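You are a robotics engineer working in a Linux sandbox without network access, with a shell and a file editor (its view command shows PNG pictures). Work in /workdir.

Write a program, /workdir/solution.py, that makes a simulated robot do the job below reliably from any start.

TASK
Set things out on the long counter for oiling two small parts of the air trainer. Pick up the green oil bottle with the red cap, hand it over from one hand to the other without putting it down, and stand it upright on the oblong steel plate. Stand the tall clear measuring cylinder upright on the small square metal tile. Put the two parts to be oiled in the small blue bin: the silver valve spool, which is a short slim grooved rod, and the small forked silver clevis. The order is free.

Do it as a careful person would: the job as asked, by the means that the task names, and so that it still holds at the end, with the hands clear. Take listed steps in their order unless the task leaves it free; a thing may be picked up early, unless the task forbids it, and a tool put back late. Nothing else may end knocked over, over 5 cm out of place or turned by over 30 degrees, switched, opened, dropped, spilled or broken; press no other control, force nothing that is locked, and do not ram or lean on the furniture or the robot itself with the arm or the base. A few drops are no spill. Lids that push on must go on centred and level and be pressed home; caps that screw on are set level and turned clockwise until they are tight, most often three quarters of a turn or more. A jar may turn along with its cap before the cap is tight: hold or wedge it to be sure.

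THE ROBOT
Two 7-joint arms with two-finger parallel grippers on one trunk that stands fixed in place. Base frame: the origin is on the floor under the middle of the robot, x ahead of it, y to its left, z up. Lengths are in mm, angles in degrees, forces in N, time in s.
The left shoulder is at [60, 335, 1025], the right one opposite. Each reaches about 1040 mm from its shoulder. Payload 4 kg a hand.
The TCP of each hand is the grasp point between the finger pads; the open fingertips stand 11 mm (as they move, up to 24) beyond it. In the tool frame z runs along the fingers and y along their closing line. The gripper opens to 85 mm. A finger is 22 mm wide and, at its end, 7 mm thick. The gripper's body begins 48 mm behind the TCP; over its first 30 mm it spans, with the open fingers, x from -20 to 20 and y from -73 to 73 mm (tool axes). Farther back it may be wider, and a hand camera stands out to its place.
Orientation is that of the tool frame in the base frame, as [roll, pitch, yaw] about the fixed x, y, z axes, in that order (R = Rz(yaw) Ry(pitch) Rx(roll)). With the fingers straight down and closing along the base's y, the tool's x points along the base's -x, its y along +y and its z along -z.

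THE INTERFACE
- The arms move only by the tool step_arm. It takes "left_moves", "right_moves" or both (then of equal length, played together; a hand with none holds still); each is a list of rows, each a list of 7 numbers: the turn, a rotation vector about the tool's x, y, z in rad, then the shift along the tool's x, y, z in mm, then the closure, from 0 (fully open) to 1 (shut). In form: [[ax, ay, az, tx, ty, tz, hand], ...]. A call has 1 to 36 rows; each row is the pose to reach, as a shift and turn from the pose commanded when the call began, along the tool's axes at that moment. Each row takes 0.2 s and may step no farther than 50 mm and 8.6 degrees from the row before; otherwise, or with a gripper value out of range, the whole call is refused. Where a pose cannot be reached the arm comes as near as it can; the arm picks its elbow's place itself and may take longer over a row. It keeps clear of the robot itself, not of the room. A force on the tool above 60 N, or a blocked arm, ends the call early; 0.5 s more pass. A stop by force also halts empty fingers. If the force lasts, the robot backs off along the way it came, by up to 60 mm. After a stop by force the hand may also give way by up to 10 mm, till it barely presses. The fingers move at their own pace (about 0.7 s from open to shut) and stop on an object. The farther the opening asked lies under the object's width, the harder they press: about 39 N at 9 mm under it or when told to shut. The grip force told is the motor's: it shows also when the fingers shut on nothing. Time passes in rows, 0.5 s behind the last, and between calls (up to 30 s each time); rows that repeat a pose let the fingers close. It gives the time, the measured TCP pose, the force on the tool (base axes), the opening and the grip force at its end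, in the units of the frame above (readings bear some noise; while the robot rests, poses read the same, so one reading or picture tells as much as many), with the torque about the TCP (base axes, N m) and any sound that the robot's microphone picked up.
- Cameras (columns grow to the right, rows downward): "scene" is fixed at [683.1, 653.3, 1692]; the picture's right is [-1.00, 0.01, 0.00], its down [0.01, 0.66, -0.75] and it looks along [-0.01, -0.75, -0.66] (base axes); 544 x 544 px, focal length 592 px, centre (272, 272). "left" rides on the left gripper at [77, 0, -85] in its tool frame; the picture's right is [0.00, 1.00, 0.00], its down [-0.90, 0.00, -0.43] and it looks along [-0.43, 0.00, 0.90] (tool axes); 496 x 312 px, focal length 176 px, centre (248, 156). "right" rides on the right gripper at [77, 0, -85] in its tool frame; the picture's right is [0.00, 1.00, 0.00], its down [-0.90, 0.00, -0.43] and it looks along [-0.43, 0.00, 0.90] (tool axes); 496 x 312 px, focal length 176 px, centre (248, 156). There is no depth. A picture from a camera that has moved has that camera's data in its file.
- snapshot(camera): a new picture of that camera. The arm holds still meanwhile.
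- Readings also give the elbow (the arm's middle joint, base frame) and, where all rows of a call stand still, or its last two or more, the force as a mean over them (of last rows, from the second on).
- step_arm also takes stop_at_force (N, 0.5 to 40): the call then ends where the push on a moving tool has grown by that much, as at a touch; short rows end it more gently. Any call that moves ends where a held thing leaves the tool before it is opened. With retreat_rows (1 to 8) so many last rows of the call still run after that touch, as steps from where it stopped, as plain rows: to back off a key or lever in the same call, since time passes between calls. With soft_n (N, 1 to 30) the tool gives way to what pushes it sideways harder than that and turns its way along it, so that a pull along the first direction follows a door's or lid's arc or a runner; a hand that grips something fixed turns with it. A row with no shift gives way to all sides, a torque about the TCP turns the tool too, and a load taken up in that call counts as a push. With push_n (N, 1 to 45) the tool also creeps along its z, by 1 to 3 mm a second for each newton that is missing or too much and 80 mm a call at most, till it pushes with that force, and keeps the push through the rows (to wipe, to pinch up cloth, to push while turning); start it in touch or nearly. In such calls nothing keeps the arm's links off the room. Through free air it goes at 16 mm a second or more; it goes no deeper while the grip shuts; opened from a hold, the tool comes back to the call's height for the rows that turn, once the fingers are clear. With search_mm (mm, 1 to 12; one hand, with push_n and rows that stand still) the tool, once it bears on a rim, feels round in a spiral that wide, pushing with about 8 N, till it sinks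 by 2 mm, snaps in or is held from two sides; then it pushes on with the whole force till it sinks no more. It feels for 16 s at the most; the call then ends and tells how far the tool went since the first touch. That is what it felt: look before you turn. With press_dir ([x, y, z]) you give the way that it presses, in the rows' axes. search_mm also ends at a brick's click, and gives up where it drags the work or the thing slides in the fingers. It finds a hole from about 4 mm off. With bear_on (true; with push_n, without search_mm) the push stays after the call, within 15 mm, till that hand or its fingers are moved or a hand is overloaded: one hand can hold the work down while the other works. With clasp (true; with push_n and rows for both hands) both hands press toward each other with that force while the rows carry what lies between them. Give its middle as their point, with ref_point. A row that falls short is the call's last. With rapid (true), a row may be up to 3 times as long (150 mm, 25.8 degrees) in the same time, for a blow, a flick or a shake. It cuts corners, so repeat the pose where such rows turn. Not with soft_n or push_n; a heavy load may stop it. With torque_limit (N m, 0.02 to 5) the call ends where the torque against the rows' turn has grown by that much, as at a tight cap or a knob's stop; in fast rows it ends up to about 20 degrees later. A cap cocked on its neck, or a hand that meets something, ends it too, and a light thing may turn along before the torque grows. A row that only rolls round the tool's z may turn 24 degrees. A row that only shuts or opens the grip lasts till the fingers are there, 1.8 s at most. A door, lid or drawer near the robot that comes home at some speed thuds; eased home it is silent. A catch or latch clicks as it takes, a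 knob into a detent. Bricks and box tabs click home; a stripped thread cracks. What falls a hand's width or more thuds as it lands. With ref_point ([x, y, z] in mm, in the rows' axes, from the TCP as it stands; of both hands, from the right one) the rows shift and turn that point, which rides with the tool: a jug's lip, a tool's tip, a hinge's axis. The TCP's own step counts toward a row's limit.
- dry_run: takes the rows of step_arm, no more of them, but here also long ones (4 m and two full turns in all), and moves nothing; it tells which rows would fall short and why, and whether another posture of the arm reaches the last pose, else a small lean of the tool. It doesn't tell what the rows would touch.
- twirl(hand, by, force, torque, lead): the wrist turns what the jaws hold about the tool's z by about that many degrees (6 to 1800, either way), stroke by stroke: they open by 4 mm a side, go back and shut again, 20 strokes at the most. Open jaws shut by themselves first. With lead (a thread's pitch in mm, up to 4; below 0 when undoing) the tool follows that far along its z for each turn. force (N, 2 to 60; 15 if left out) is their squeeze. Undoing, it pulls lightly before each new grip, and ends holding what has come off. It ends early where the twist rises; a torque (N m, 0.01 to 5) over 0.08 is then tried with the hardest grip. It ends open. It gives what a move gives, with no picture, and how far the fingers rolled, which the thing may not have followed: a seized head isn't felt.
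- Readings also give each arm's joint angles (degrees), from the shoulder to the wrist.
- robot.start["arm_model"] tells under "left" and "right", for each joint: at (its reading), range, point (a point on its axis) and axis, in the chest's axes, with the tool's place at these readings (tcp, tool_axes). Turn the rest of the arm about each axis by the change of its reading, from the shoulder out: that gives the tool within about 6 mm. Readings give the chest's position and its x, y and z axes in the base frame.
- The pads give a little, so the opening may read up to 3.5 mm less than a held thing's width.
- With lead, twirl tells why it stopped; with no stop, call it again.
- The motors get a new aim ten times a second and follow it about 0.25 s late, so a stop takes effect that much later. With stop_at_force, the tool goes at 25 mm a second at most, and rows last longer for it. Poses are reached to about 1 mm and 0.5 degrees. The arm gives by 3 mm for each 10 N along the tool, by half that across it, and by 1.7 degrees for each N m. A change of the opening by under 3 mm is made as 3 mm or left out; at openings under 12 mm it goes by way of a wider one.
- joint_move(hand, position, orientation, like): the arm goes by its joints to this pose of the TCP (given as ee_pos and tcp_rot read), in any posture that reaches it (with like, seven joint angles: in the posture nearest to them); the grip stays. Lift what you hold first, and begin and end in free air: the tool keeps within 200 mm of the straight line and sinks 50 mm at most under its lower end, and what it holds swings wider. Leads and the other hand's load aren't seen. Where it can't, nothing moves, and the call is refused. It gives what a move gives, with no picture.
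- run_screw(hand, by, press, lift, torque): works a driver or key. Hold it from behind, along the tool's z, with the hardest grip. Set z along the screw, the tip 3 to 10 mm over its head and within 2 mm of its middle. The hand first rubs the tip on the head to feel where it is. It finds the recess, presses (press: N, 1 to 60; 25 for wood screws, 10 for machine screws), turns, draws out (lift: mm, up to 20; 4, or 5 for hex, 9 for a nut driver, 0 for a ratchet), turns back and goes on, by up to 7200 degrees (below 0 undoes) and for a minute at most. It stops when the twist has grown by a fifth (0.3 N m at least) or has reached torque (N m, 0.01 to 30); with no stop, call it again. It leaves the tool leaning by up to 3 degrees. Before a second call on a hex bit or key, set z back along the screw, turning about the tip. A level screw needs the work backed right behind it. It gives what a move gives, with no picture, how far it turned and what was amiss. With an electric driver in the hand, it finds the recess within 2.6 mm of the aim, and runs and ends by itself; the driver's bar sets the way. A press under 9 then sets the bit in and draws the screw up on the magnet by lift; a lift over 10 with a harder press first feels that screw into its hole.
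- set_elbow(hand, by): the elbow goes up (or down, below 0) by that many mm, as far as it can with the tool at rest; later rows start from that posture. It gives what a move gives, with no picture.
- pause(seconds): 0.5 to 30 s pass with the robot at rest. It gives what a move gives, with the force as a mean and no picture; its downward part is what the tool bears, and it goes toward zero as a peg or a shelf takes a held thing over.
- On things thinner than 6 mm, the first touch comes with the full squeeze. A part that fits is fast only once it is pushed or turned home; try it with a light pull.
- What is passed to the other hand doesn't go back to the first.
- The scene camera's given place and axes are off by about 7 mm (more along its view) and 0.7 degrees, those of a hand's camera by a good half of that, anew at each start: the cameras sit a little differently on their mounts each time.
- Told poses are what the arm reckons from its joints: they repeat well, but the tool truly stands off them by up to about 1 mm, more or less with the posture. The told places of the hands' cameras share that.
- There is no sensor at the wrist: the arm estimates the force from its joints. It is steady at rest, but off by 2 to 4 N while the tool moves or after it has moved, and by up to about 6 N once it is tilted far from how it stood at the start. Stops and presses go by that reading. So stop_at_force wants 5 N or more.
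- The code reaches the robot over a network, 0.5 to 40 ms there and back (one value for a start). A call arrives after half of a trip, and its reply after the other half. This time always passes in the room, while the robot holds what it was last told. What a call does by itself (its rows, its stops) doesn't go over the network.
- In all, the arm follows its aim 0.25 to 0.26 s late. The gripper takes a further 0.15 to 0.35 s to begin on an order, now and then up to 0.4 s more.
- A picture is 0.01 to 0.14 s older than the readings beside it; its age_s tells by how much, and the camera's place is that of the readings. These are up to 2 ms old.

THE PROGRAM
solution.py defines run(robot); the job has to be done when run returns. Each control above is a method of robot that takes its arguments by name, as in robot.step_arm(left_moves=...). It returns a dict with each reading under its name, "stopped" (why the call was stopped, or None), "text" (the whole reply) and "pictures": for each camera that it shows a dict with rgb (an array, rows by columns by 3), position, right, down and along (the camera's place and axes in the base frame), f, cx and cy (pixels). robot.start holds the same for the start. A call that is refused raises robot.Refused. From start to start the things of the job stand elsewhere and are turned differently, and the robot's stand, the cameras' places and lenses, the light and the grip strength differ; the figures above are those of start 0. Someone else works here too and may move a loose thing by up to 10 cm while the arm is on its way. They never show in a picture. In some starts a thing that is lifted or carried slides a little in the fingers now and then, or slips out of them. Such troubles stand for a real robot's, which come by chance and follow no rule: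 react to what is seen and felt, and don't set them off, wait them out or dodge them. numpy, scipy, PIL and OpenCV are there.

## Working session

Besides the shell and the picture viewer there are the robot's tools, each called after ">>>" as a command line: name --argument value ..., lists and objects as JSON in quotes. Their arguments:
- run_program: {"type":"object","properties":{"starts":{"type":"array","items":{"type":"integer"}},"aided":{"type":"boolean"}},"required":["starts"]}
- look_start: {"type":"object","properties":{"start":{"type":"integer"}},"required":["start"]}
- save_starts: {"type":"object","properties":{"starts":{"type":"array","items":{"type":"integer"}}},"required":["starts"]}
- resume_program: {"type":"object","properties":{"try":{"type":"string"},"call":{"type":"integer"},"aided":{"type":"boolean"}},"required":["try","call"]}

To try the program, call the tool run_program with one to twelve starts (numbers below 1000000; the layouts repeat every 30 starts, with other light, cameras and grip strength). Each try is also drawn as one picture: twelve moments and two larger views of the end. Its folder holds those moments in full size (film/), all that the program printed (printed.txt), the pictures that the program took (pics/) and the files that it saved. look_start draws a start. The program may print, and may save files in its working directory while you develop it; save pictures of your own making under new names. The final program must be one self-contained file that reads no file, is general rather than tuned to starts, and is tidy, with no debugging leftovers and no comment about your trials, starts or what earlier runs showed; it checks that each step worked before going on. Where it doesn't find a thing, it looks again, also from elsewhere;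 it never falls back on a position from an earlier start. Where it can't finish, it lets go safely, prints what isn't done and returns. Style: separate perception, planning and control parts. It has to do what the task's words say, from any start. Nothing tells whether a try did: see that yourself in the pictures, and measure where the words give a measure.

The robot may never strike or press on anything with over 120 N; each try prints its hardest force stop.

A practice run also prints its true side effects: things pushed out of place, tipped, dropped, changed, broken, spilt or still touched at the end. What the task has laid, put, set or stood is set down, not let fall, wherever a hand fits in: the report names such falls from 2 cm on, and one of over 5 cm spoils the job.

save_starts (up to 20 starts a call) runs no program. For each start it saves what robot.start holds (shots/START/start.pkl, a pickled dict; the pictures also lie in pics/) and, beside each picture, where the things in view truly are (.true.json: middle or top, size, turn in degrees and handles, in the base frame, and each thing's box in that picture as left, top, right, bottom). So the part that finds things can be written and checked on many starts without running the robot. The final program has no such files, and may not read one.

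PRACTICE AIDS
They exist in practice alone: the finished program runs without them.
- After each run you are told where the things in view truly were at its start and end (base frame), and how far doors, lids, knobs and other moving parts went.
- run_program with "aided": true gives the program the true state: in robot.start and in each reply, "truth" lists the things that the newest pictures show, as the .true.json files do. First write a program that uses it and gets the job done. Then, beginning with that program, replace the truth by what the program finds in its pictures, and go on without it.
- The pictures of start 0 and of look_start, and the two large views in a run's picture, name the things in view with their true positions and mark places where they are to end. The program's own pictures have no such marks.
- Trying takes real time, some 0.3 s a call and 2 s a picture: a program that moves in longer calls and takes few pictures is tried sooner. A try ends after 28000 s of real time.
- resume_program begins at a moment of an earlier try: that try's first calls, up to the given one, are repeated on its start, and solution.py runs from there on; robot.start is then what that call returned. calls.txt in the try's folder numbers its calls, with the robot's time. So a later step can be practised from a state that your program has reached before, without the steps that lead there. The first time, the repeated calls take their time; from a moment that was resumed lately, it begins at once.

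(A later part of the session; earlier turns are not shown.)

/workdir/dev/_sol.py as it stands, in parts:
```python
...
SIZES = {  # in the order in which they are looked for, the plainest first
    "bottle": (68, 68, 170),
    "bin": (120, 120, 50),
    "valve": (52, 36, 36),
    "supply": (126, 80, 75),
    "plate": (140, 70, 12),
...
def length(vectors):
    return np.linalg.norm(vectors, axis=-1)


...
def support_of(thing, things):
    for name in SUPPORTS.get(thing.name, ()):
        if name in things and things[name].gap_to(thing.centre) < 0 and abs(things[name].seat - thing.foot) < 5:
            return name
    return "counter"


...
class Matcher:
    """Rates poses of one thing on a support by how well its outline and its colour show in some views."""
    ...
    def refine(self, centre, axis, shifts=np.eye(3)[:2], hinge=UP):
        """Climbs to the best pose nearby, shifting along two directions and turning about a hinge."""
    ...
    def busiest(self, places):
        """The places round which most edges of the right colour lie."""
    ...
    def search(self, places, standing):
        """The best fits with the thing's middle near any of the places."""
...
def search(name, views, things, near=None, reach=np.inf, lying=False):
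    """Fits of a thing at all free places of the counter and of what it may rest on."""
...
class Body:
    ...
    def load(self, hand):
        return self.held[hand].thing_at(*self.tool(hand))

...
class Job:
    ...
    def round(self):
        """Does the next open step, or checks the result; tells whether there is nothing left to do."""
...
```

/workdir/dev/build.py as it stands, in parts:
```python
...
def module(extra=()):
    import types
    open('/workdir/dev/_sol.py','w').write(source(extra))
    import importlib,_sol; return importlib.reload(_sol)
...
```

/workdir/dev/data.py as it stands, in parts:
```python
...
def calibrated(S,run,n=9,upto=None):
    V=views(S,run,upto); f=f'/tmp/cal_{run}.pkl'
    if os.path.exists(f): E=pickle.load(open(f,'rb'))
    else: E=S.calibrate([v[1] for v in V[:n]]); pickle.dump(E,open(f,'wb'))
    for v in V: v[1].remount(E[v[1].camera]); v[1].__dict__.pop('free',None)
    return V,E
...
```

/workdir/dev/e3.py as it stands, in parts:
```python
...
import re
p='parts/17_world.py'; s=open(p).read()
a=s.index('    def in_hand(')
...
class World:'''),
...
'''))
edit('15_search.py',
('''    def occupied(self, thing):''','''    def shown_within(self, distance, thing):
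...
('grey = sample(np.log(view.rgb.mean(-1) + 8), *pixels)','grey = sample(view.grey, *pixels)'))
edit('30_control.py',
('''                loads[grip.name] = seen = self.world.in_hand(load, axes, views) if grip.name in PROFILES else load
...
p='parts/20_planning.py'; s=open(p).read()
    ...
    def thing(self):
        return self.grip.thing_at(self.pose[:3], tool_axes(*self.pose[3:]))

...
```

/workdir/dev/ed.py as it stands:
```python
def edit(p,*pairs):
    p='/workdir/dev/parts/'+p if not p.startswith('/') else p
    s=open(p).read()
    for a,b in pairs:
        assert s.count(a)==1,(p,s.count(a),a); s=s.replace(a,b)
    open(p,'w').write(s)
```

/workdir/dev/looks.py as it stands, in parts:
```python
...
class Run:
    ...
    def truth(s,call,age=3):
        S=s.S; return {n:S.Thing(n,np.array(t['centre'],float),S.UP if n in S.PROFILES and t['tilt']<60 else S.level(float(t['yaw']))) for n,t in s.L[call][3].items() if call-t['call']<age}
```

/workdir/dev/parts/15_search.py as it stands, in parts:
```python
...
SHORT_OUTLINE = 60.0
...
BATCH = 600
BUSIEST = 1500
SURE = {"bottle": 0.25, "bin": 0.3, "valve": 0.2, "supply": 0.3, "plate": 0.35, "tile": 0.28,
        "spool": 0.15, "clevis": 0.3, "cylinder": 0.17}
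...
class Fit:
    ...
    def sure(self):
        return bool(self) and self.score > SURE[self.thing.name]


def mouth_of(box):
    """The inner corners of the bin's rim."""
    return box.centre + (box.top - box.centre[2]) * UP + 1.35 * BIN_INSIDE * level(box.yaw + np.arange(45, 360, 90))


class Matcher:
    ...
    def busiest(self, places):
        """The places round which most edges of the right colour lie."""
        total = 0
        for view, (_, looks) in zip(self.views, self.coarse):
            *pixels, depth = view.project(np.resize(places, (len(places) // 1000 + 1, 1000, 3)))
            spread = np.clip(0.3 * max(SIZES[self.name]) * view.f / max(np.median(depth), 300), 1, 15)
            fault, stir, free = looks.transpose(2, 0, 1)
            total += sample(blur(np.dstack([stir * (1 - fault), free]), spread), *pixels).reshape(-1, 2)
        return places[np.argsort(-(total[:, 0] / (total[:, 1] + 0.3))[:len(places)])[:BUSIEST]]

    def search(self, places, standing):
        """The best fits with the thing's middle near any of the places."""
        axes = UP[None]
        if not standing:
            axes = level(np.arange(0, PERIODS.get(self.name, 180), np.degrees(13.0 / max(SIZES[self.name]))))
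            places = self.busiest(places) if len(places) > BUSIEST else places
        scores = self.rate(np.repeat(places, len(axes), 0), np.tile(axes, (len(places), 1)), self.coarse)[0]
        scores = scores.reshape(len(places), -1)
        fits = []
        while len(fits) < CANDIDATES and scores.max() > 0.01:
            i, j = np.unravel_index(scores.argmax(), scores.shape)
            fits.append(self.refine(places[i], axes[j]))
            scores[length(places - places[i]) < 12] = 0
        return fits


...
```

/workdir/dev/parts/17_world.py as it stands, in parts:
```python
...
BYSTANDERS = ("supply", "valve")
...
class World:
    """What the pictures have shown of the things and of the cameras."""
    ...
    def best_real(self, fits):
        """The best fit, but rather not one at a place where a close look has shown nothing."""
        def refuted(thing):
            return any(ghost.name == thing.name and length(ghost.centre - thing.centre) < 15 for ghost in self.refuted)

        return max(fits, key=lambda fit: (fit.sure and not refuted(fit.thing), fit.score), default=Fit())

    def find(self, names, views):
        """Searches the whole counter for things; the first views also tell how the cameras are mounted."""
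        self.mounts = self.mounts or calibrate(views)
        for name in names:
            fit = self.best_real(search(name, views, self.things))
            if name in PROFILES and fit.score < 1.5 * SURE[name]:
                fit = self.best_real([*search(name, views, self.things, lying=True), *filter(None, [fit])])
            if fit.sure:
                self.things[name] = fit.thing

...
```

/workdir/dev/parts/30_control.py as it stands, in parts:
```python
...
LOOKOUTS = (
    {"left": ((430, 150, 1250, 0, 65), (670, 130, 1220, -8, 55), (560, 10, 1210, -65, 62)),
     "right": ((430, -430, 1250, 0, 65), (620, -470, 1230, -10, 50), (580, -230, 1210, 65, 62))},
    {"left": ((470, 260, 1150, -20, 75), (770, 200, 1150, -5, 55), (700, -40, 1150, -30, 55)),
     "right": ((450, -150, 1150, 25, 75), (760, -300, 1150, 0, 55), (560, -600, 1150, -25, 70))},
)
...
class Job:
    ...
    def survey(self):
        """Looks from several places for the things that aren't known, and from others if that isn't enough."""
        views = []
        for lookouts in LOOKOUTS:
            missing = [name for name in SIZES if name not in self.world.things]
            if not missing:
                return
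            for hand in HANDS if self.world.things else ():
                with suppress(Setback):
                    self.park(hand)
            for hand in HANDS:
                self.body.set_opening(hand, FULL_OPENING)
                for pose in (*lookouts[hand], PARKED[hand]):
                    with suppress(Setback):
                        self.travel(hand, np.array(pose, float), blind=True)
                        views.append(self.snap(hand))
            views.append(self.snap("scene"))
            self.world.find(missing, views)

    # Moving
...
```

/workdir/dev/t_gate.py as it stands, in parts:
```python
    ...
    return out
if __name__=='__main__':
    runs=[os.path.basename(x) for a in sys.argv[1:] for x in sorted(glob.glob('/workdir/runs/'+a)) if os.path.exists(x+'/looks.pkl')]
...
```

>>> run_program --starts '[38,39,40,41,42,43,44,45,46,47,48,49]' --aided true

```text
start 38: the program ran to its end; ended at 61 s after 36 calls; force stops 0; side effects: none; picture: runs/018_start38/film.png
truly, at the start (base frame, mm): air tool oil can middle [516.0, -622.0, 985.0], turned 129.0 degrees; steel slide plate middle [829.0, -177.0, 906.0], turned -115.0 degrees; measuring cylinder middle [720.0, -420.0, 985.0], turned 112.0 degrees; polished metal tile middle [685.0, -150.0, 904.0], turned 104.0 degrees; valve spool middle [830.0, 203.0, 983.0], turned -90.0 degrees; bin blue top [536.0, -64.0, 903.0], turned 87.0 degrees; rod clevis middle [758.0, -34.0, 910.0], turned -57.0 degrees; parts bin middle [536.0, -64.0, 925.0], turned 87.0 degrees
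truly, at the end (base frame, mm): air tool oil can middle [516.0, -622.0, 985.0], turned 129.0 degrees; steel slide plate middle [829.0, -177.0, 906.0], turned -115.0 degrees; measuring cylinder middle [720.0, -420.0, 985.0], turned 112.0 degrees; polished metal tile middle [685.0, -150.0, 904.0], turned 104.0 degrees; valve spool middle [830.0, 203.0, 983.0], turned -90.0 degrees; bin blue top [536.0, -64.0, 903.0], turned 87.0 degrees; rod clevis middle [758.0, -34.0, 910.0], turned -57.0 degrees
truly, parts that move: counter reset button slides from 0 (shut) to 5 (open) mm: -0 at the start, -0 to -0 on the way, -0 at the end

start 39: the program ran to its end; ended at 64 s after 36 calls; force stops 0; side effects: none; picture: runs/018_start39/film.png
truly, at the start (base frame, mm): air tool oil can middle [633.0, -407.0, 985.0], turned 45.0 degrees; steel slide plate middle [897.0, -154.0, 906.0], turned 149.0 degrees; measuring cylinder middle [503.0, -158.0, 985.0], turned 126.0 degrees; polished metal tile middle [636.0, -3.0, 904.0], turned -132.0 degrees; valve spool middle [707.0, 320.0, 983.0], turned -90.0 degrees; bin blue top [572.0, 153.0, 903.0], turned -96.0 degrees; rod clevis middle [540.0, -27.0, 910.0], turned 20.0 degrees; parts bin middle [572.0, 153.0, 925.0], turned -96.0 degrees
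truly, at the end (base frame, mm): air tool oil can middle [633.0, -407.0, 985.0], turned 45.0 degrees; steel slide plate middle [897.0, -154.0, 906.0], turned 149.0 degrees; measuring cylinder middle [503.0, -158.0, 985.0], turned 126.0 degrees; polished metal tile middle [636.0, -3.0, 904.0], turned -132.0 degrees; valve spool middle [707.0, 320.0, 983.0], turned -90.0 degrees; bin blue top [572.0, 153.0, 903.0], turned -96.0 degrees; rod clevis middle [540.0, -27.0, 910.0], turned 20.0 degrees; counter reset button middle [703.0, 470.0, 1108.0], slid to -0.0 (shut 0.0, open 5.0); relay box stop button middle [703.0, 525.0, 1108.0], slid to -0.0 (shut 0.0, open 5.0); relay box start button middle [703.0, 580.0, 1108.0], slid to -0.0 (shut 0.0, open 5.0); parts bin middle [572.0, 153.0, 925.0], turned -96.0 degrees
truly, parts that move: counter reset button slides from 0 (shut) to 5 (open) mm: -0 at the start, -0 to -0 on the way, -0 at the end; relay box stop button slides from 0 (shut) to 5 (open) mm: -0 at the start, -0 to -0 on the way, -0 at the end; relay box start button slides from 0 (shut) to 5 (open) mm: -0 at the start, -0 to -0 on the way, -0 at the end

start 40: the program ran to its end; ended at 66 s after 36 calls; force stops 0; side effects: none; picture: runs/018_start40/film.png
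truly, at the start (base frame, mm): air tool oil can middle [794.0, -535.0, 985.0], turned -152.0 degrees; steel slide plate middle [833.0, -169.0, 906.0], turned 12.0 degrees; measuring cylinder middle [552.0, -162.0, 985.0], turned 170.0 degrees; polished metal tile middle [696.0, -79.0, 904.0], turned -93.0 degrees; valve spool middle [880.0, 270.0, 983.0], turned -90.0 degrees; bin blue top [584.0, 86.0, 903.0], turned 157.0 degrees; rod clevis middle [707.0, -318.0, 910.0], turned -28.0 degrees; parts bin middle [584.0, 86.0, 925.0], turned 157.0 degrees
truly, at the end (base frame, mm): air tool oil can middle [794.0, -535.0, 985.0], turned -152.0 degrees; steel slide plate middle [833.0, -169.0, 906.0], turned 12.0 degrees; measuring cylinder middle [552.0, -162.0, 985.0], turned 170.0 degrees; polished metal tile middle [696.0, -79.0, 904.0], turned -93.0 degrees; valve spool middle [880.0, 270.0, 983.0], turned -90.0 degrees; bin blue top [584.0, 86.0, 903.0], turned 157.0 degrees; rod clevis middle [707.0, -318.0, 910.0], turned -28.0 degrees; relay box stop button middle [703.0, 475.0, 1108.0], slid to -0.0 (shut 0.0, open 5.0); relay box start button middle [703.0, 530.0, 1108.0], slid to -0.0 (shut 0.0, open 5.0); relay box power switch middle [709.0, 610.0, 1148.0], turned to 0.0 degrees (shut 0.0, open 90.0)
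truly, parts that move: counter reset button slides from 0 (shut) to 5 (open) mm: -0 at the start, -0 to -0 on the way, -0 at the end; relay box power switch turns from 0 (shut) to 90 (open) degrees: 0 at the start, 0 to 0 on the way, 0 at the end; relay box stop button slides from 0 (shut) to 5 (open) mm: -0 at the start, -0 to -0 on the way, -0 at the end; relay box start button slides from 0 (shut) to 5 (open) mm: -0 at the start, -0 to -0 on the way, -0 at the end; air trainer valve lever turns from -28 (shut) to 28 (open) degrees: -28 at the start, -28 to -28 on the way, -28 at the end

start 41: the program ran to its end; ended at 64 s after 36 calls; force stops 0; side effects: none; picture: runs/018_start41/film.png
truly, at the start (base frame, mm): air tool oil can middle [698.0, -484.0, 985.0], turned 2.0 degrees; steel slide plate middle [888.0, 63.0, 906.0], turned 82.0 degrees; measuring cylinder middle [524.0, -334.0, 985.0], turned -85.0 degrees; polished metal tile middle [789.0, -173.0, 904.0], turned -141.0 degrees; valve spool middle [930.0, 320.0, 983.0], turned -90.0 degrees; bin blue top [662.0, 215.0, 903.0], turned -145.0 degrees; rod clevis middle [640.0, -135.0, 910.0], turned -47.0 degrees; parts bin middle [662.0, 215.0, 925.0], turned -145.0 degrees
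truly, at the end (base frame, mm): air tool oil can middle [698.0, -484.0, 985.0], turned 2.0 degrees; steel slide plate middle [888.0, 63.0, 906.0], turned 82.0 degrees; measuring cylinder middle [524.0, -334.0, 985.0], turned -85.0 degrees; polished metal tile middle [789.0, -173.0, 904.0], turned -141.0 degrees; valve spool middle [930.0, 320.0, 983.0], turned -90.0 degrees; bin blue top [662.0, 215.0, 903.0], turned -145.0 degrees; rod clevis middle [640.0, -135.0, 910.0], turned -47.0 degrees

start 42: the program ran to its end; ended at 64 s after 36 calls; force stops 0; side effects: none; picture: runs/018_start42/film.png
truly, at the start (base frame, mm): air tool oil can middle [489.0, -401.0, 985.0], turned -20.0 degrees; steel slide plate middle [835.0, -37.0, 906.0], turned 141.0 degrees; measuring cylinder middle [508.0, -97.0, 985.0], turned -42.0 degrees; polished metal tile middle [681.0, 25.0, 904.0], turned 70.0 degrees; valve spool middle [780.0, 208.0, 983.0], turned -90.0 degrees; bin blue top [480.0, 157.0, 903.0], turned -37.0 degrees; rod clevis middle [660.0, -238.0, 910.0], turned -73.0 degrees; parts bin middle [480.0, 157.0, 925.0], turned -37.0 degrees
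truly, at the end (base frame, mm): air tool oil can middle [489.0, -401.0, 985.0], turned -20.0 degrees; steel slide plate middle [835.0, -37.0, 906.0], turned 141.0 degrees; measuring cylinder middle [508.0, -97.0, 985.0], turned -42.0 degrees; polished metal tile middle [681.0, 25.0, 904.0], turned 70.0 degrees; valve spool middle [780.0, 208.0, 983.0], turned -90.0 degrees; bin blue top [480.0, 157.0, 903.0], turned -37.0 degrees; rod clevis middle [660.0, -238.0, 910.0], turned -73.0 degrees; counter reset button middle [703.0, 470.0, 1108.0], slid to -0.0 (shut 0.0, open 5.0); relay box stop button middle [703.0, 525.0, 1108.0], slid to -0.0 (shut 0.0, open 5.0); parts bin middle [480.0, 157.0, 925.0], turned -37.0 degrees; relay box start button middle [703.0, 580.0, 1108.0], slid to -0.0 (shut 0.0, open 5.0)
truly, parts that move: counter reset button slides from 0 (shut) to 5 (open) mm: -0 at the start, -0 to -0 on the way, -0 at the end; relay box stop button slides from 0 (shut) to 5 (open) mm: -0 at the start, -0 to -0 on the way, -0 at the end; relay box start button slides from 0 (shut) to 5 (open) mm: -0 at the start, -0 to -0 on the way, -0 at the end

start 43: the program ran to its end; ended at 64 s after 36 calls; force stops 0; side effects: none; picture: runs/018_start43/film.png
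truly, at the start (base frame, mm): air tool oil can middle [643.0, -292.0, 985.0], turned -6.0 degrees; steel slide plate middle [746.0, -81.0, 906.0], turned -19.0 degrees; measuring cylinder middle [556.0, -356.0, 985.0], turned 174.0 degrees; polished metal tile middle [843.0, 55.0, 904.0], turned 162.0 degrees; valve spool middle [905.0, 320.0, 983.0], turned -90.0 degrees; bin blue top [456.0, 120.0, 903.0], turned 0.0 degrees; rod clevis middle [465.0, -18.0, 910.0], turned -83.0 degrees; parts bin middle [456.0, 120.0, 925.0], turned 0.0 degrees
truly, at the end (base frame, mm): air tool oil can middle [643.0, -292.0, 985.0], turned -6.0 degrees; steel slide plate middle [746.0, -81.0, 906.0], turned -19.0 degrees; measuring cylinder middle [556.0, -356.0, 985.0], turned 174.0 degrees; polished metal tile middle [843.0, 55.0, 904.0], turned 162.0 degrees; valve spool middle [905.0, 320.0, 983.0], turned -90.0 degrees; bin blue top [456.0, 120.0, 903.0], turned 0.0 degrees; rod clevis middle [465.0, -18.0, 910.0], turned -83.0 degrees; counter reset button middle [703.0, 470.0, 1108.0], slid to -0.0 (shut 0.0, open 5.0); relay box stop button middle [703.0, 525.0, 1108.0], slid to -0.0 (shut 0.0, open 5.0); relay box start button middle [703.0, 580.0, 1108.0], slid to -0.0 (shut 0.0, open 5.0); parts bin middle [456.0, 120.0, 925.0], turned 0.0 degrees
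truly, parts that move: counter reset button slides from 0 (shut) to 5 (open) mm: -0 at the start, -0 to -0 on the way, -0 at the end; relay box stop button slides from 0 (shut) to 5 (open) mm: -0 at the start, -0 to -0 on the way, -0 at the end; relay box start button slides from 0 (shut) to 5 (open) mm: -0 at the start, -0 to -0 on the way, -0 at the end

start 44: the program ran to its end; ended at 65 s after 36 calls; force stops 0; side effects: none; picture: runs/018_start44/film.png
truly, at the start (base frame, mm): air tool oil can middle [460.0, -188.0, 985.0], turned 24.0 degrees; steel slide plate middle [866.0, -238.0, 906.0], turned 68.0 degrees; measuring cylinder middle [680.0, -330.0, 985.0], turned -35.0 degrees; polished metal tile middle [834.0, 30.0, 904.0], turned 13.0 degrees; valve spool middle [728.0, 320.0, 983.0], turned -90.0 degrees; bin blue top [660.0, 150.0, 903.0], turned -28.0 degrees; rod clevis middle [518.0, 106.0, 910.0], turned 81.0 degrees; parts bin middle [660.0, 150.0, 925.0], turned -28.0 degrees
truly, at the end (base frame, mm): air tool oil can middle [460.0, -188.0, 985.0], turned 24.0 degrees; steel slide plate middle [866.0, -238.0, 906.0], turned 68.0 degrees; measuring cylinder middle [680.0, -330.0, 985.0], turned -35.0 degrees; polished metal tile middle [834.0, 30.0, 904.0], turned 13.0 degrees; valve spool middle [728.0, 320.0, 983.0], turned -90.0 degrees; bin blue top [660.0, 150.0, 903.0], turned -28.0 degrees; rod clevis middle [518.0, 106.0, 910.0], turned 81.0 degrees; counter reset button middle [703.0, 470.0, 1108.0], slid to -0.0 (shut 0.0, open 5.0); relay box stop button middle [703.0, 525.0, 1108.0], slid to -0.0 (shut 0.0, open 5.0); relay box start button middle [703.0, 580.0, 1108.0], slid to -0.0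 (shut 0.0, open 5.0)
truly, parts that move: counter reset button slides from 0 (shut) to 5 (open) mm: -0 at the start, -0 to -0 on the way, -0 at the end; relay box stop button slides from 0 (shut) to 5 (open) mm: -0 at the start, -0 to -0 on the way, -0 at the end; relay box start button slides from 0 (shut) to 5 (open) mm: -0 at the start, -0 to -0 on the way, -0 at the end

start 45: the program ran to its end; ended at 64 s after 36 calls; force stops 0; side effects: none; picture: runs/018_start45/film.png
truly, at the start (base frame, mm): air tool oil can middle [659.0, -400.0, 985.0], turned -89.0 degrees; steel slide plate middle [855.0, -279.0, 906.0], turned 134.0 degrees; measuring cylinder middle [696.0, -232.0, 985.0], turned -45.0 degrees; polished metal tile middle [537.0, 51.0, 904.0], turned 13.0 degrees; valve spool middle [780.0, 191.0, 983.0], turned -90.0 degrees; bin blue top [775.0, 25.0, 903.0], turned 27.0 degrees; rod clevis middle [543.0, -206.0, 910.0], turned 133.0 degrees; parts bin middle [775.0, 25.0, 925.0], turned 27.0 degrees; power supply box middle [776.0, 191.0, 937.0], turned -98.0 degrees
truly, at the end (base frame, mm): air tool oil can middle [659.0, -400.0, 985.0], turned -89.0 degrees; steel slide plate middle [855.0, -279.0, 906.0], turned 134.0 degrees; measuring cylinder middle [696.0, -232.0, 985.0], turned -45.0 degrees; polished metal tile middle [537.0, 51.0, 904.0], turned 13.0 degrees; valve spool middle [780.0, 191.0, 983.0], turned -90.0 degrees; bin blue top [775.0, 25.0, 903.0], turned 27.0 degrees; rod clevis middle [543.0, -206.0, 910.0], turned 133.0 degrees; relay box stop button middle [703.0, 475.0, 1108.0], slid to -0.0 (shut 0.0, open 5.0); relay box start button middle [703.0, 530.0, 1108.0], slid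 to -0.0 (shut 0.0, open 5.0); relay box power switch middle [709.0, 610.0, 1148.0], turned to 0.0 degrees (shut 0.0, open 90.0)
truly, parts that move: counter reset button slides from 0 (shut) to 5 (open) mm: -0 at the start, -0 to -0 on the way, -0 at the end; relay box power switch turns from 0 (shut) to 90 (open) degrees: 0 at the start, 0 to 0 on the way, 0 at the end; relay box stop button slides from 0 (shut) to 5 (open) mm: -0 at the start, -0 to -0 on the way, -0 at the end; relay box start button slides from 0 (shut) to 5 (open) mm: -0 at the start, -0 to -0 on the way, -0 at the end; air trainer valve lever turns from -28 (shut) to 28 (open) degrees: -28 at the start, -28 to -28 on the way, -28 at the end

start 46: the program ran to its end; ended at 64 s after 36 calls; force stops 0; side effects: none; picture: runs/018_start46/film.png
truly, at the start (base frame, mm): air tool oil can middle [456.0, -273.0, 985.0], turned 18.0 degrees; steel slide plate middle [888.0, -71.0, 906.0], turned -132.0 degrees; measuring cylinder middle [628.0, -194.0, 985.0], turned 55.0 degrees; polished metal tile middle [512.0, 59.0, 904.0], turned -62.0 degrees; valve spool middle [780.0, 324.0, 983.0], turned -90.0 degrees; bin blue top [577.0, 267.0, 903.0], turned -163.0 degrees; rod clevis middle [688.0, 81.0, 910.0], turned 107.0 degrees; parts bin middle [577.0, 267.0, 925.0], turned -163.0 degrees; power supply box middle [776.0, 324.0, 937.0], turned -98.0 degrees
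truly, at the end (base frame, mm): air tool oil can middle [456.0, -273.0, 985.0], turned 18.0 degrees; steel slide plate middle [888.0, -71.0, 906.0], turned -132.0 degrees; measuring cylinder middle [628.0, -194.0, 985.0], turned 55.0 degrees; polished metal tile middle [512.0, 59.0, 904.0], turned -62.0 degrees; valve spool middle [780.0, 324.0, 983.0], turned -90.0 degrees; bin blue top [577.0, 267.0, 903.0], turned -163.0 degrees; rod clevis middle [688.0, 81.0, 910.0], turned 107.0 degrees; counter reset button middle [703.0, 520.0, 1108.0], slid to -0.0 (shut 0.0, open 5.0); parts bin middle [577.0, 267.0, 925.0], turned -163.0 degrees; relay box stop button middle [703.0, 575.0, 1108.0], slid to -0.0 (shut 0.0, open 5.0); relay box start button middle [703.0, 630.0, 1108.0], slid to -0.0 (shut 0.0, open 5.0)
truly, parts that move: counter reset button slides from 0 (shut) to 5 (open) mm: -0 at the start, -0 to -0 on the way, -0 at the end; relay box stop button slides from 0 (shut) to 5 (open) mm: -0 at the start, -0 to -0 on the way, -0 at the end; relay box start button slides from 0 (shut) to 5 (open) mm: -0 at the start, -0 to -0 on the way, -0 at the end

start 47: the program ran to its end; ended at 61 s after 36 calls; force stops 0; side effects: none; picture: runs/018_start47/film.png
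truly, at the start (base frame, mm): air tool oil can middle [878.0, -279.0, 985.0], turned -65.0 degrees; steel slide plate middle [894.0, 74.0, 906.0], turned 151.0 degrees; measuring cylinder middle [639.0, -152.0, 985.0], turned 99.0 degrees; polished metal tile middle [665.0, -61.0, 904.0], turned -68.0 degrees; valve spool middle [820.0, 370.0, 983.0], turned -90.0 degrees; bin blue top [461.0, 68.0, 903.0], turned 75.0 degrees; rod clevis middle [647.0, 65.0, 910.0], turned -88.0 degrees; parts bin middle [461.0, 68.0, 925.0], turned 75.0 degrees; counter reset button middle [703.0, 520.0, 1108.0], slid to -0.0 (shut 0.0, open 5.0)
truly, at the end (base frame, mm): air tool oil can middle [878.0, -279.0, 985.0], turned -65.0 degrees; steel slide plate middle [894.0, 74.0, 906.0], turned 151.0 degrees; measuring cylinder middle [639.0, -152.0, 985.0], turned 99.0 degrees; polished metal tile middle [665.0, -61.0, 904.0], turned -68.0 degrees; valve spool middle [820.0, 370.0, 983.0], turned -90.0 degrees; bin blue top [461.0, 68.0, 903.0], turned 75.0 degrees; rod clevis middle [647.0, 65.0, 910.0], turned -88.0 degrees; counter reset button middle [703.0, 520.0, 1108.0], slid to -0.0 (shut 0.0, open 5.0); relay box stop button middle [703.0, 575.0, 1108.0], slid to -0.0 (shut 0.0, open 5.0); relay box start button middle [703.0, 630.0, 1108.0], slid to -0.0 (shut 0.0, open 5.0)
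truly, parts that move: counter reset button slides from 0 (shut) to 5 (open) mm: -0 at the start, -0 to -0 on the way, -0 at the end; relay box stop button slides from 0 (shut) to 5 (open) mm: -0 at the start, -0 to -0 on the way, -0 at the end; relay box start button slides from 0 (shut) to 5 (open) mm: -0 at the start, -0 to -0 on the way, -0 at the end

start 48: the program ran to its end; ended at 61 s after 36 calls; force stops 0; side effects: none; picture: runs/018_start48/film.png
truly, at the start (base frame, mm): air tool oil can middle [738.0, -332.0, 985.0], turned 131.0 degrees; steel slide plate middle [649.0, -72.0, 906.0], turned 49.0 degrees; measuring cylinder middle [564.0, -379.0, 985.0], turned -175.0 degrees; polished metal tile middle [800.0, -47.0, 904.0], turned 161.0 degrees; valve spool middle [701.0, 270.0, 983.0], turned -90.0 degrees; bin blue top [577.0, 103.0, 903.0], turned 42.0 degrees; rod clevis middle [564.0, -189.0, 910.0], turned 107.0 degrees; parts bin middle [577.0, 103.0, 925.0], turned 42.0 degrees; power supply box middle [697.0, 270.0, 937.0], turned -98.0 degrees
truly, at the end (base frame, mm): air tool oil can middle [738.0, -332.0, 985.0], turned 131.0 degrees; steel slide plate middle [649.0, -72.0, 906.0], turned 49.0 degrees; measuring cylinder middle [564.0, -379.0, 985.0], turned -175.0 degrees; polished metal tile middle [800.0, -47.0, 904.0], turned 161.0 degrees; valve spool middle [701.0, 270.0, 983.0], turned -90.0 degrees; bin blue top [577.0, 103.0, 903.0], turned 42.0 degrees; rod clevis middle [564.0, -189.0, 910.0], turned 107.0 degrees; relay box stop button middle [703.0, 475.0, 1108.0], slid to -0.0 (shut 0.0, open 5.0); relay box start button middle [703.0, 530.0, 1108.0], slid to -0.0 (shut 0.0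, open 5.0); relay box power switch middle [709.0, 610.0, 1148.0], turned to 0.0 degrees (shut 0.0, open 90.0)
truly, parts that move: counter reset button slides from 0 (shut) to 5 (open) mm: -0 at the start, -0 to -0 on the way, -0 at the end; relay box stop button slides from 0 (shut) to 5 (open) mm: -0 at the start, -0 to -0 on the way, -0 at the end; relay box start button slides from 0 (shut) to 5 (open) mm: -0 at the start, -0 to -0 on the way, -0 at the end; relay box power switch turns from 0 (shut) to 90 (open) degrees: 0 at the start, 0 to 0 on the way, 0 at the end

start 49: the program ran to its end; ended at 62 s after 36 calls; force stops 0; side effects: none; picture: runs/018_start49/film.png
truly, at the start (base frame, mm): air tool oil can middle [475.0, -435.0, 985.0], turned -52.0 degrees; steel slide plate middle [739.0, -118.0, 906.0], turned -175.0 degrees; measuring cylinder middle [710.0, -371.0, 985.0], turned -71.0 degrees; polished metal tile middle [750.0, 71.0, 904.0], turned -46.0 degrees; valve spool middle [780.0, 268.0, 983.0], turned -90.0 degrees; bin blue top [554.0, -71.0, 903.0], turned -86.0 degrees; rod clevis middle [581.0, -305.0, 910.0], turned 169.0 degrees; parts bin middle [554.0, -71.0, 925.0], turned -86.0 degrees; power supply box middle [776.0, 268.0, 937.0], turned -98.0 degrees
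truly, at the end (base frame, mm): air tool oil can middle [475.0, -435.0, 985.0], turned -52.0 degrees; steel slide plate middle [739.0, -118.0, 906.0], turned -175.0 degrees; measuring cylinder middle [710.0, -371.0, 985.0], turned -71.0 degrees; polished metal tile middle [750.0, 71.0, 904.0], turned -46.0 degrees; valve spool middle [780.0, 268.0, 983.0], turned -90.0 degrees; bin blue top [554.0, -71.0, 903.0], turned -86.0 degrees; rod clevis middle [581.0, -305.0, 910.0], turned 169.0 degrees; counter reset button middle [703.0, 470.0, 1108.0], slid to -0.0 (shut 0.0, open 5.0); relay box stop button middle [703.0, 525.0, 1108.0], slid to -0.0 (shut 0.0, open 5.0); relay box start button middle [703.0, 580.0, 1108.0], slid to -0.0 (shut 0.0, open 5.0)
truly, parts that move: counter reset button slides from 0 (shut) to 5 (open) mm: -0 at the start, -0 to -0 on the way, -0 at the end; relay box stop button slides from 0 (shut) to 5 (open) mm: -0 at the start, -0 to -0 on the way, -0 at the end; relay box start button slides from 0 (shut) to 5 (open) mm: -0 at the start, -0 to -0 on the way, -0 at the end
```

```bash
cd /workdir/dev; cat > t_surv2.py <<'E'
import sys,time,glob,os,pickle,build,data,numpy as np
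from multiprocessing import Pool
np.set_printoptions(precision=0,suppress=True,linewidth=200)
S=build.module()
import cv2; cv2.setNumThreads(1)
def runs():
    R={}
    for f in sorted(glob.glob('/workdir/runs/*/log.pkl')):
        r=f.split('/')[-2]; n,s=r.split('_start')
        if int(n)>=7 and int(n) not in (10,11,13,14,15): R[int(s)]=r
    return [R[s] for s in sorted(R)]
def one(run):
    V,E=data.calibrated(S,run,upto=22); views=[v[1] for v in V][:9]; T=data.truth(S,V[8][2]); out={}
    for name in S.SIZES:
        if name not in T: continue
        things={n:t for n,t in T.items() if list(S.SIZES).index(n)<list(S.SIZES).index(name)}
        t=time.time(); F=S.search(name,views,things); t=time.time()-t
        m=S.Matcher(name,views,things,S.support_of(T[name],things),T[name].centre); f=m.refine(T[name].centre,T[name].axis)
        out[name]=dict(t=t,true=(f.score,f.shown,S.length(f.thing.centre-T[name].centre)),F=[(f.score,f.shown,S.length(f.thing.centre-T[name].centre),f.thing.centre) for f in F])
    return out
def report(R,names,weight=lambda s,n:s):
    for n in names:
        rows=[]
        for run,r in R.items():
            if n not in r: continue
            F=r[n]['F']; good=max([weight(f[0],f[1]) for f in F if f[2]<(8 if n not in S.BYSTANDERS else 15)]+[0]); bad=max([(weight(f[0],f[1]),f[1],tuple(f[3].round())) for f in F if f[2]>(8 if n not in S.BYSTANDERS else 15)]+[(0,0,0)])
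            rows.append((bad[0]/(good+1e-6),run,good,bad,r[n]['true'],r[n]['t']))
        rows.sort(key=lambda x:-x[0]); g=[x[2] for x in rows]; b=[x[3][0] for x in rows]
        print(f'{n:9s} n={len(rows)} true min {min(g):.2f} med {np.median(g):.2f} shown min {min(x[4][1] for x in rows):.0f}| false max {max(b):.2f} med {np.median(b):.2f} | {np.mean([x[5] for x in rows]):.1f}s')
        for x in rows[:4]:
            if x[0]>0.6: print(f'     ratio {min(x[0],9):.2f} {x[1]} good {x[2]:.2f} (at truth {x[4][0]:.2f}/{x[4][1]:.0f}) bad {x[3][0]:.2f}/{x[3][1]:.0f} at',np.array(x[3][2]))
if __name__=='__main__':
    rs=runs()
    with Pool(2) as p: R=dict(zip(rs,p.map(one,rs,1)))
    pickle.dump(R,open(sys.argv[1],'wb')); report(R,S.SIZES)
E
export OMP_NUM_THREADS=1 OPENBLAS_NUM_THREADS=1; time python3 t_surv2.py /tmp/surv_a.pkl
```

```text
bottle    n=40 true min 0.30 med 0.51 shown min 717| false max 0.26 med 0.00 | 2.0s
     ratio 0.63 009_start12 good 0.30 (at truth 0.30/1531) bad 0.19/1400 at [ 483. -408.  985.]
bin       n=40 true min 0.56 med 0.66 shown min 1750| false max 0.38 med 0.00 | 1.6s
     ratio 0.69 018_start46 good 0.56 (at truth 0.56/1750) bad 0.38/1857 at [582. 251. 925.]
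valve     n=40 true min 0.35 med 0.45 shown min 276| false max 0.32 med 0.00 | 0.8s
     ratio 0.70 016_start33 good 0.35 (at truth 0.35/385) bad 0.25/382 at [ 765. -604.  918.]
     ratio 0.68 012_start18 good 0.47 (at truth 0.47/370) bad 0.32/374 at [ 687. -524.  918.]
     ratio 0.67 008_start8 good 0.38 (at truth 0.39/449) bad 0.26/293 at [ 421. -790.  918.]
     ratio 0.67 009_start12 good 0.39 (at truth 0.38/378) bad 0.26/374 at [ 767. -584.  918.]
supply    n=40 true min 0.42 med 0.50 shown min 769| false max 0.46 med 0.25 | 1.8s
     ratio 1.09 017_start37 good 0.42 (at truth 0.41/1087) bad 0.46/325 at [1078.  442.  938.]
     ratio 0.76 017_start34 good 0.51 (at truth 0.51/769) bad 0.39/707 at [864. 334. 938.]
     ratio 0.76 017_start15 good 0.52 (at truth 0.53/1266) bad 0.40/980 at [775. 160. 938.]
     ratio 0.69 009_start7 good 0.53 (at truth 0.54/933) bad 0.37/776 at [670. 339. 938.]
plate     n=40 true min 0.00 med 0.61 shown min 927| false max 0.42 med 0.32 | 2.5s
     ratio 9.00 009_start11 good 0.00 (at truth 0.74/1232) bad 0.40/1265 at [884.  39. 906.]
     ratio 9.00 018_start41 good 0.00 (at truth 0.68/1223) bad 0.36/1305 at [884.  39. 906.]
     ratio 0.79 017_start15 good 0.51 (at truth 0.51/1305) bad 0.40/1246 at [ 865. -289.  906.]
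     ratio 0.71 008_start5 good 0.57 (at truth 0.57/1757) bad 0.40/1668 at [ 831. -145.  906.]
tile      n=40 true min 0.00 med 0.64 shown min 708| false max 0.47 med 0.18 | 0.9s
     ratio 9.00 018_start38 good 0.00 (at truth 0.55/1300) bad 0.19/396 at [ 483. -128.  904.]
     ratio 0.64 009_start12 good 0.74 (at truth 0.73/1279) bad 0.47/1255 at [684.  33. 904.]
clevis    n=40 true min 0.43 med 0.55 shown min 810| false max 0.35 med 0.24 | 5.0s
     ratio 0.81 008_start3 good 0.43 (at truth 0.43/1107) bad 0.35/95 at [528. 107. 910.]
     ratio 0.74 009_start10 good 0.45 (at truth 0.45/1098) bad 0.33/89 at [648.  77. 910.]
     ratio 0.71 016_start33 good 0.45 (at truth 0.45/1017) bad 0.32/102 at [533.  91. 910.]
     ratio 0.62 018_start42 good 0.44 (at truth 0.44/1139) bad 0.27/146 at [553. 148. 910.]
spool     n=40 true min 0.19 med 0.35 shown min 291| false max 0.22 med 0.12 | 5.3s
     ratio 0.80 009_start10 good 0.24 (at truth 0.22/550) bad 0.19/107 at [647.  66. 908.]
     ratio 0.74 016_start17 good 0.23 (at truth 0.23/403) bad 0.17/38 at [536. 115. 911.]
     ratio 0.71 018_start40 good 0.25 (at truth 0.25/455) bad 0.18/46 at [672. 132. 911.]
     ratio 0.71 008_start4 good 0.23 (at truth 0.23/479) bad 0.16/311 at [715. 139. 908.]
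cylinder  n=40 true min 0.23 med 0.34 shown min 638| false max 0.28 med 0.16 | 2.9s
     ratio 0.83 018_start41 good 0.34 (at truth 0.34/1264) bad 0.28/219 at [1058.  395.  985.]
     ratio 0.73 007_start0 good 0.30 (at truth 0.30/913) bad 0.22/248 at [1047.  373.  985.]
     ratio 0.72 009_start11 good 0.34 (at truth 0.34/1188) bad 0.25/288 at [1061.  396.  985.]
     ratio 0.72 017_start37 good 0.29 (at truth 0.29/753) bad 0.21/253 at [1056.  408.  985.]
real	8m51.540s
user	16m57.859s
sys	0m8.514s
```

```bash
cd /workdir/dev; cat > t_rank.py <<'E'
import t_surv2 as T2,pickle,numpy as np,data
from multiprocessing import Pool
S=T2.S
R=pickle.load(open('/tmp/surv_a.pkl','rb'))
for K in (150,300):
    print('K',K); T2.report(R,('supply','clevis','spool','cylinder','valve'),lambda s,n:s*n/(n+K))
def one(run):
    V,E=data.calibrated(S,run,upto=22); views=[v[1] for v in V][:9]; T=data.truth(S,V[8][2]); out={}
    S.BUSIEST=10**6
    for name in ('bin','valve','supply','plate','tile','clevis','spool'):
        things={n:t for n,t in T.items() if list(S.SIZES).index(n)<list(S.SIZES).index(name)}
        def search(m,places,standing):
            if m.support=='counter':
                P=m.busiest(places); d=S.length((P-T[name].centre)[:,:2]); k=np.flatnonzero(d<6)
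                out[name]=(k.min() if len(k) else -1,len(P))
            return []
        S.Matcher.search=search; S.search(name,views,things)
    return out
if __name__=='__main__':
    rs=T2.runs()
    with Pool(2) as p: X=p.map(one,rs,1)
    for n in X[0]: print(n,'of',X[0][n][1],sorted(x[n][0] for x in X)[::-1][:8],np.median([x[n][0] for x in X]))
E
export OMP_NUM_THREADS=1 OPENBLAS_NUM_THREADS=1; time python3 t_rank.py
```

```text
K 150
supply    n=40 true min 0.37 med 0.43 shown min 769| false max 0.34 med 0.22 | 1.8s
     ratio 0.85 017_start37 good 0.37 (at truth 0.41/1087) bad 0.31/325 at [1078.  442.  938.]
     ratio 0.75 017_start34 good 0.43 (at truth 0.51/769) bad 0.32/707 at [864. 334. 938.]
     ratio 0.74 017_start15 good 0.47 (at truth 0.53/1266) bad 0.34/980 at [775. 160. 938.]
     ratio 0.69 009_start7 good 0.46 (at truth 0.54/933) bad 0.32/1099 at [664. 296. 938.]
clevis    n=40 true min 0.38 med 0.48 shown min 810| false max 0.23 med 0.16 | 5.0s
spool     n=40 true min 0.14 med 0.28 shown min 291| false max 0.14 med 0.08 | 5.3s
     ratio 0.63 008_start4 good 0.18 (at truth 0.23/479) bad 0.11/311 at [715. 139. 908.]
cylinder  n=40 true min 0.21 med 0.30 shown min 638| false max 0.19 med 0.13 | 2.9s
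     ratio 0.63 018_start38 good 0.24 (at truth 0.28/804) bad 0.15/1354 at [ 430. -224.  985.]
valve     n=40 true min 0.25 med 0.34 shown min 276| false max 0.23 med 0.00 | 0.8s
     ratio 0.70 016_start33 good 0.25 (at truth 0.35/385) bad 0.18/382 at [ 765. -604.  918.]
     ratio 0.68 012_start18 good 0.34 (at truth 0.47/370) bad 0.23/374 at [ 687. -524.  918.]
     ratio 0.66 009_start12 good 0.28 (at truth 0.38/378) bad 0.18/374 at [ 767. -584.  918.]
     ratio 0.63 012_start6 good 0.32 (at truth 0.41/507) bad 0.20/511 at [ 767. -576.  918.]
K 300
supply    n=40 true min 0.33 med 0.39 shown min 769| false max 0.30 med 0.20 | 1.8s
     ratio 0.74 017_start34 good 0.37 (at truth 0.51/769) bad 0.27/707 at [864. 334. 938.]
     ratio 0.73 017_start37 good 0.33 (at truth 0.41/1087) bad 0.24/325 at [1078.  442.  938.]
     ratio 0.72 017_start15 good 0.42 (at truth 0.53/1266) bad 0.30/980 at [775. 160. 938.]
     ratio 0.70 009_start7 good 0.40 (at truth 0.54/933) bad 0.28/1099 at [664. 296. 938.]
clevis    n=40 true min 0.34 med 0.42 shown min 810| false max 0.19 med 0.13 | 5.0s
spool     n=40 true min 0.12 med 0.23 shown min 291| false max 0.12 med 0.07 | 5.3s
cylinder  n=40 true min 0.18 med 0.26 shown min 638| false max 0.17 med 0.10 | 2.9s
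     ratio 0.66 018_start38 good 0.20 (at truth 0.28/804) bad 0.13/1354 at [ 430. -224.  985.]
valve     n=40 true min 0.20 med 0.27 shown min 276| false max 0.18 med 0.00 | 0.8s
     ratio 0.70 016_start33 good 0.20 (at truth 0.35/385) bad 0.14/382 at [ 765. -604.  918.]
     ratio 0.69 012_start18 good 0.26 (at truth 0.47/370) bad 0.18/374 at [ 687. -524.  918.]
     ratio 0.66 009_start12 good 0.22 (at truth 0.38/378) bad 0.14/374 at [ 767. -584.  918.]
     ratio 0.63 012_start6 good 0.26 (at truth 0.41/507) bad 0.17/511 at [ 767. -576.  918.]
bin of 22623 [np.int64(432), np.int64(250), np.int64(192), np.int64(190), np.int64(189), np.int64(184), np.int64(181), np.int64(169)] 96.0
valve of 49931 [np.int64(2), np.int64(2), np.int64(2), np.int64(1), np.int64(1), np.int64(1), np.int64(1), np.int64(1)] 0.0
supply of 21820 [np.int64(804), np.int64(665), np.int64(659), np.int64(659), np.int64(637), np.int64(637), np.int64(589), np.int64(574)] 274.0
plate of 20351 [np.int64(2897), np.int64(2092), np.int64(1646), np.int64(1478), np.int64(1418), np.int64(1412), np.int64(1303), np.int64(1249)] 707.0
tile of 44548 [np.int64(4146), np.int64(3530), np.int64(3466), np.int64(3178), np.int64(3175), np.int64(2816), np.int64(2666), np.int64(2648)] 2115.5
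clevis of 45850 [np.int64(27), np.int64(27), np.int64(5), np.int64(5), np.int64(5), np.int64(4), np.int64(3), np.int64(3)] 1.0
spool of 45901 [-1, -1, -1, -1, -1, -1, -1, -1] -1.0
real	1m7.400s
user	2m3.700s
sys	0m6.725s
```

```bash
cd /workdir/dev; cat > e4.py <<'E'
from ed import edit
edit('15_search.py',
('BUSIEST = 1500\n','SHORTLISTS = dict.fromkeys(SIZES, 1500) | dict.fromkeys(("supply", "plate", "tile"), 9000)\n'),
('[:len(places)])[:BUSIEST]]','[:len(places)])[:SHORTLISTS[self.name]]]'),
('if len(places) > BUSIEST else places','if len(places) > SHORTLISTS[self.name] else places'),
('''        return bool(self) and self.score > SURE[self.thing.name]
''','''        return bool(self) and self.score > SURE[self.thing.name]

    @property
    def weight(self):
        """The score, marked down where few pixels speak for it."""
        return self.score * self.shown / (self.shown + 5 * SHORT_OUTLINE)
'''))
edit('17_world.py',
('(fit.sure and not refuted(fit.thing), fit.score)','(fit.sure and not refuted(fit.thing), fit.weight)'),
('''            fit = self.best_real(search(name, views, self.things))
''','''            others = {other: thing for other, thing in self.things.items() if other != name}
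            fit = self.best_real(search(name, views, others))
'''),
('''                fit = self.best_real([*search(name, views, self.things, lying=True), *filter(None, [fit])])''',
'''                fit = self.best_real([*search(name, views, others, lying=True), *filter(None, [fit])])'''))
edit('30_control.py',
('''            self.world.find(missing, views)
''','''            doubted = BYSTANDERS if lookouts is LOOKOUTS[-1] else ()
            self.world.find([name for name in SIZES if name in (*missing, *doubted)], views)
'''))
E
python3 e4.py; cat > t_surv3.py <<'E'
import t_surv2 as T2,sys,time,numpy as np,data
from multiprocessing import Pool
S=T2.S
def one(run):
    V,E=data.calibrated(S,run,upto=22); views=[v[1] for v in V][:9]; T=data.truth(S,V[8][2]); t=time.time()
    W=S.World(); W.mounts=E; W.find(list(S.SIZES),views)
    err={n:(S.length(W.things[n].centre-T[n].centre) if n in W.things else 999) for n in S.SIZES if n in T}
    return '%s %.0fs max %.1f '%(run,time.time()-t,max(v for n,v in err.items() if n not in S.BYSTANDERS))+str({n:round(e) for n,e in err.items() if e>(5 if n not in S.BYSTANDERS else 9)})
if __name__=='__main__':
    with Pool(2) as p: print(' | '.join(p.map(one,sys.argv[1:] or T2.runs(),1)))
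E
export OMP_NUM_THREADS=1 OPENBLAS_NUM_THREADS=1; time python3 t_surv3.py
```

```text
Still running in the background as job /tmp/bash_jobs.1000/1b1fe6d4df94 (pid 5777).
```

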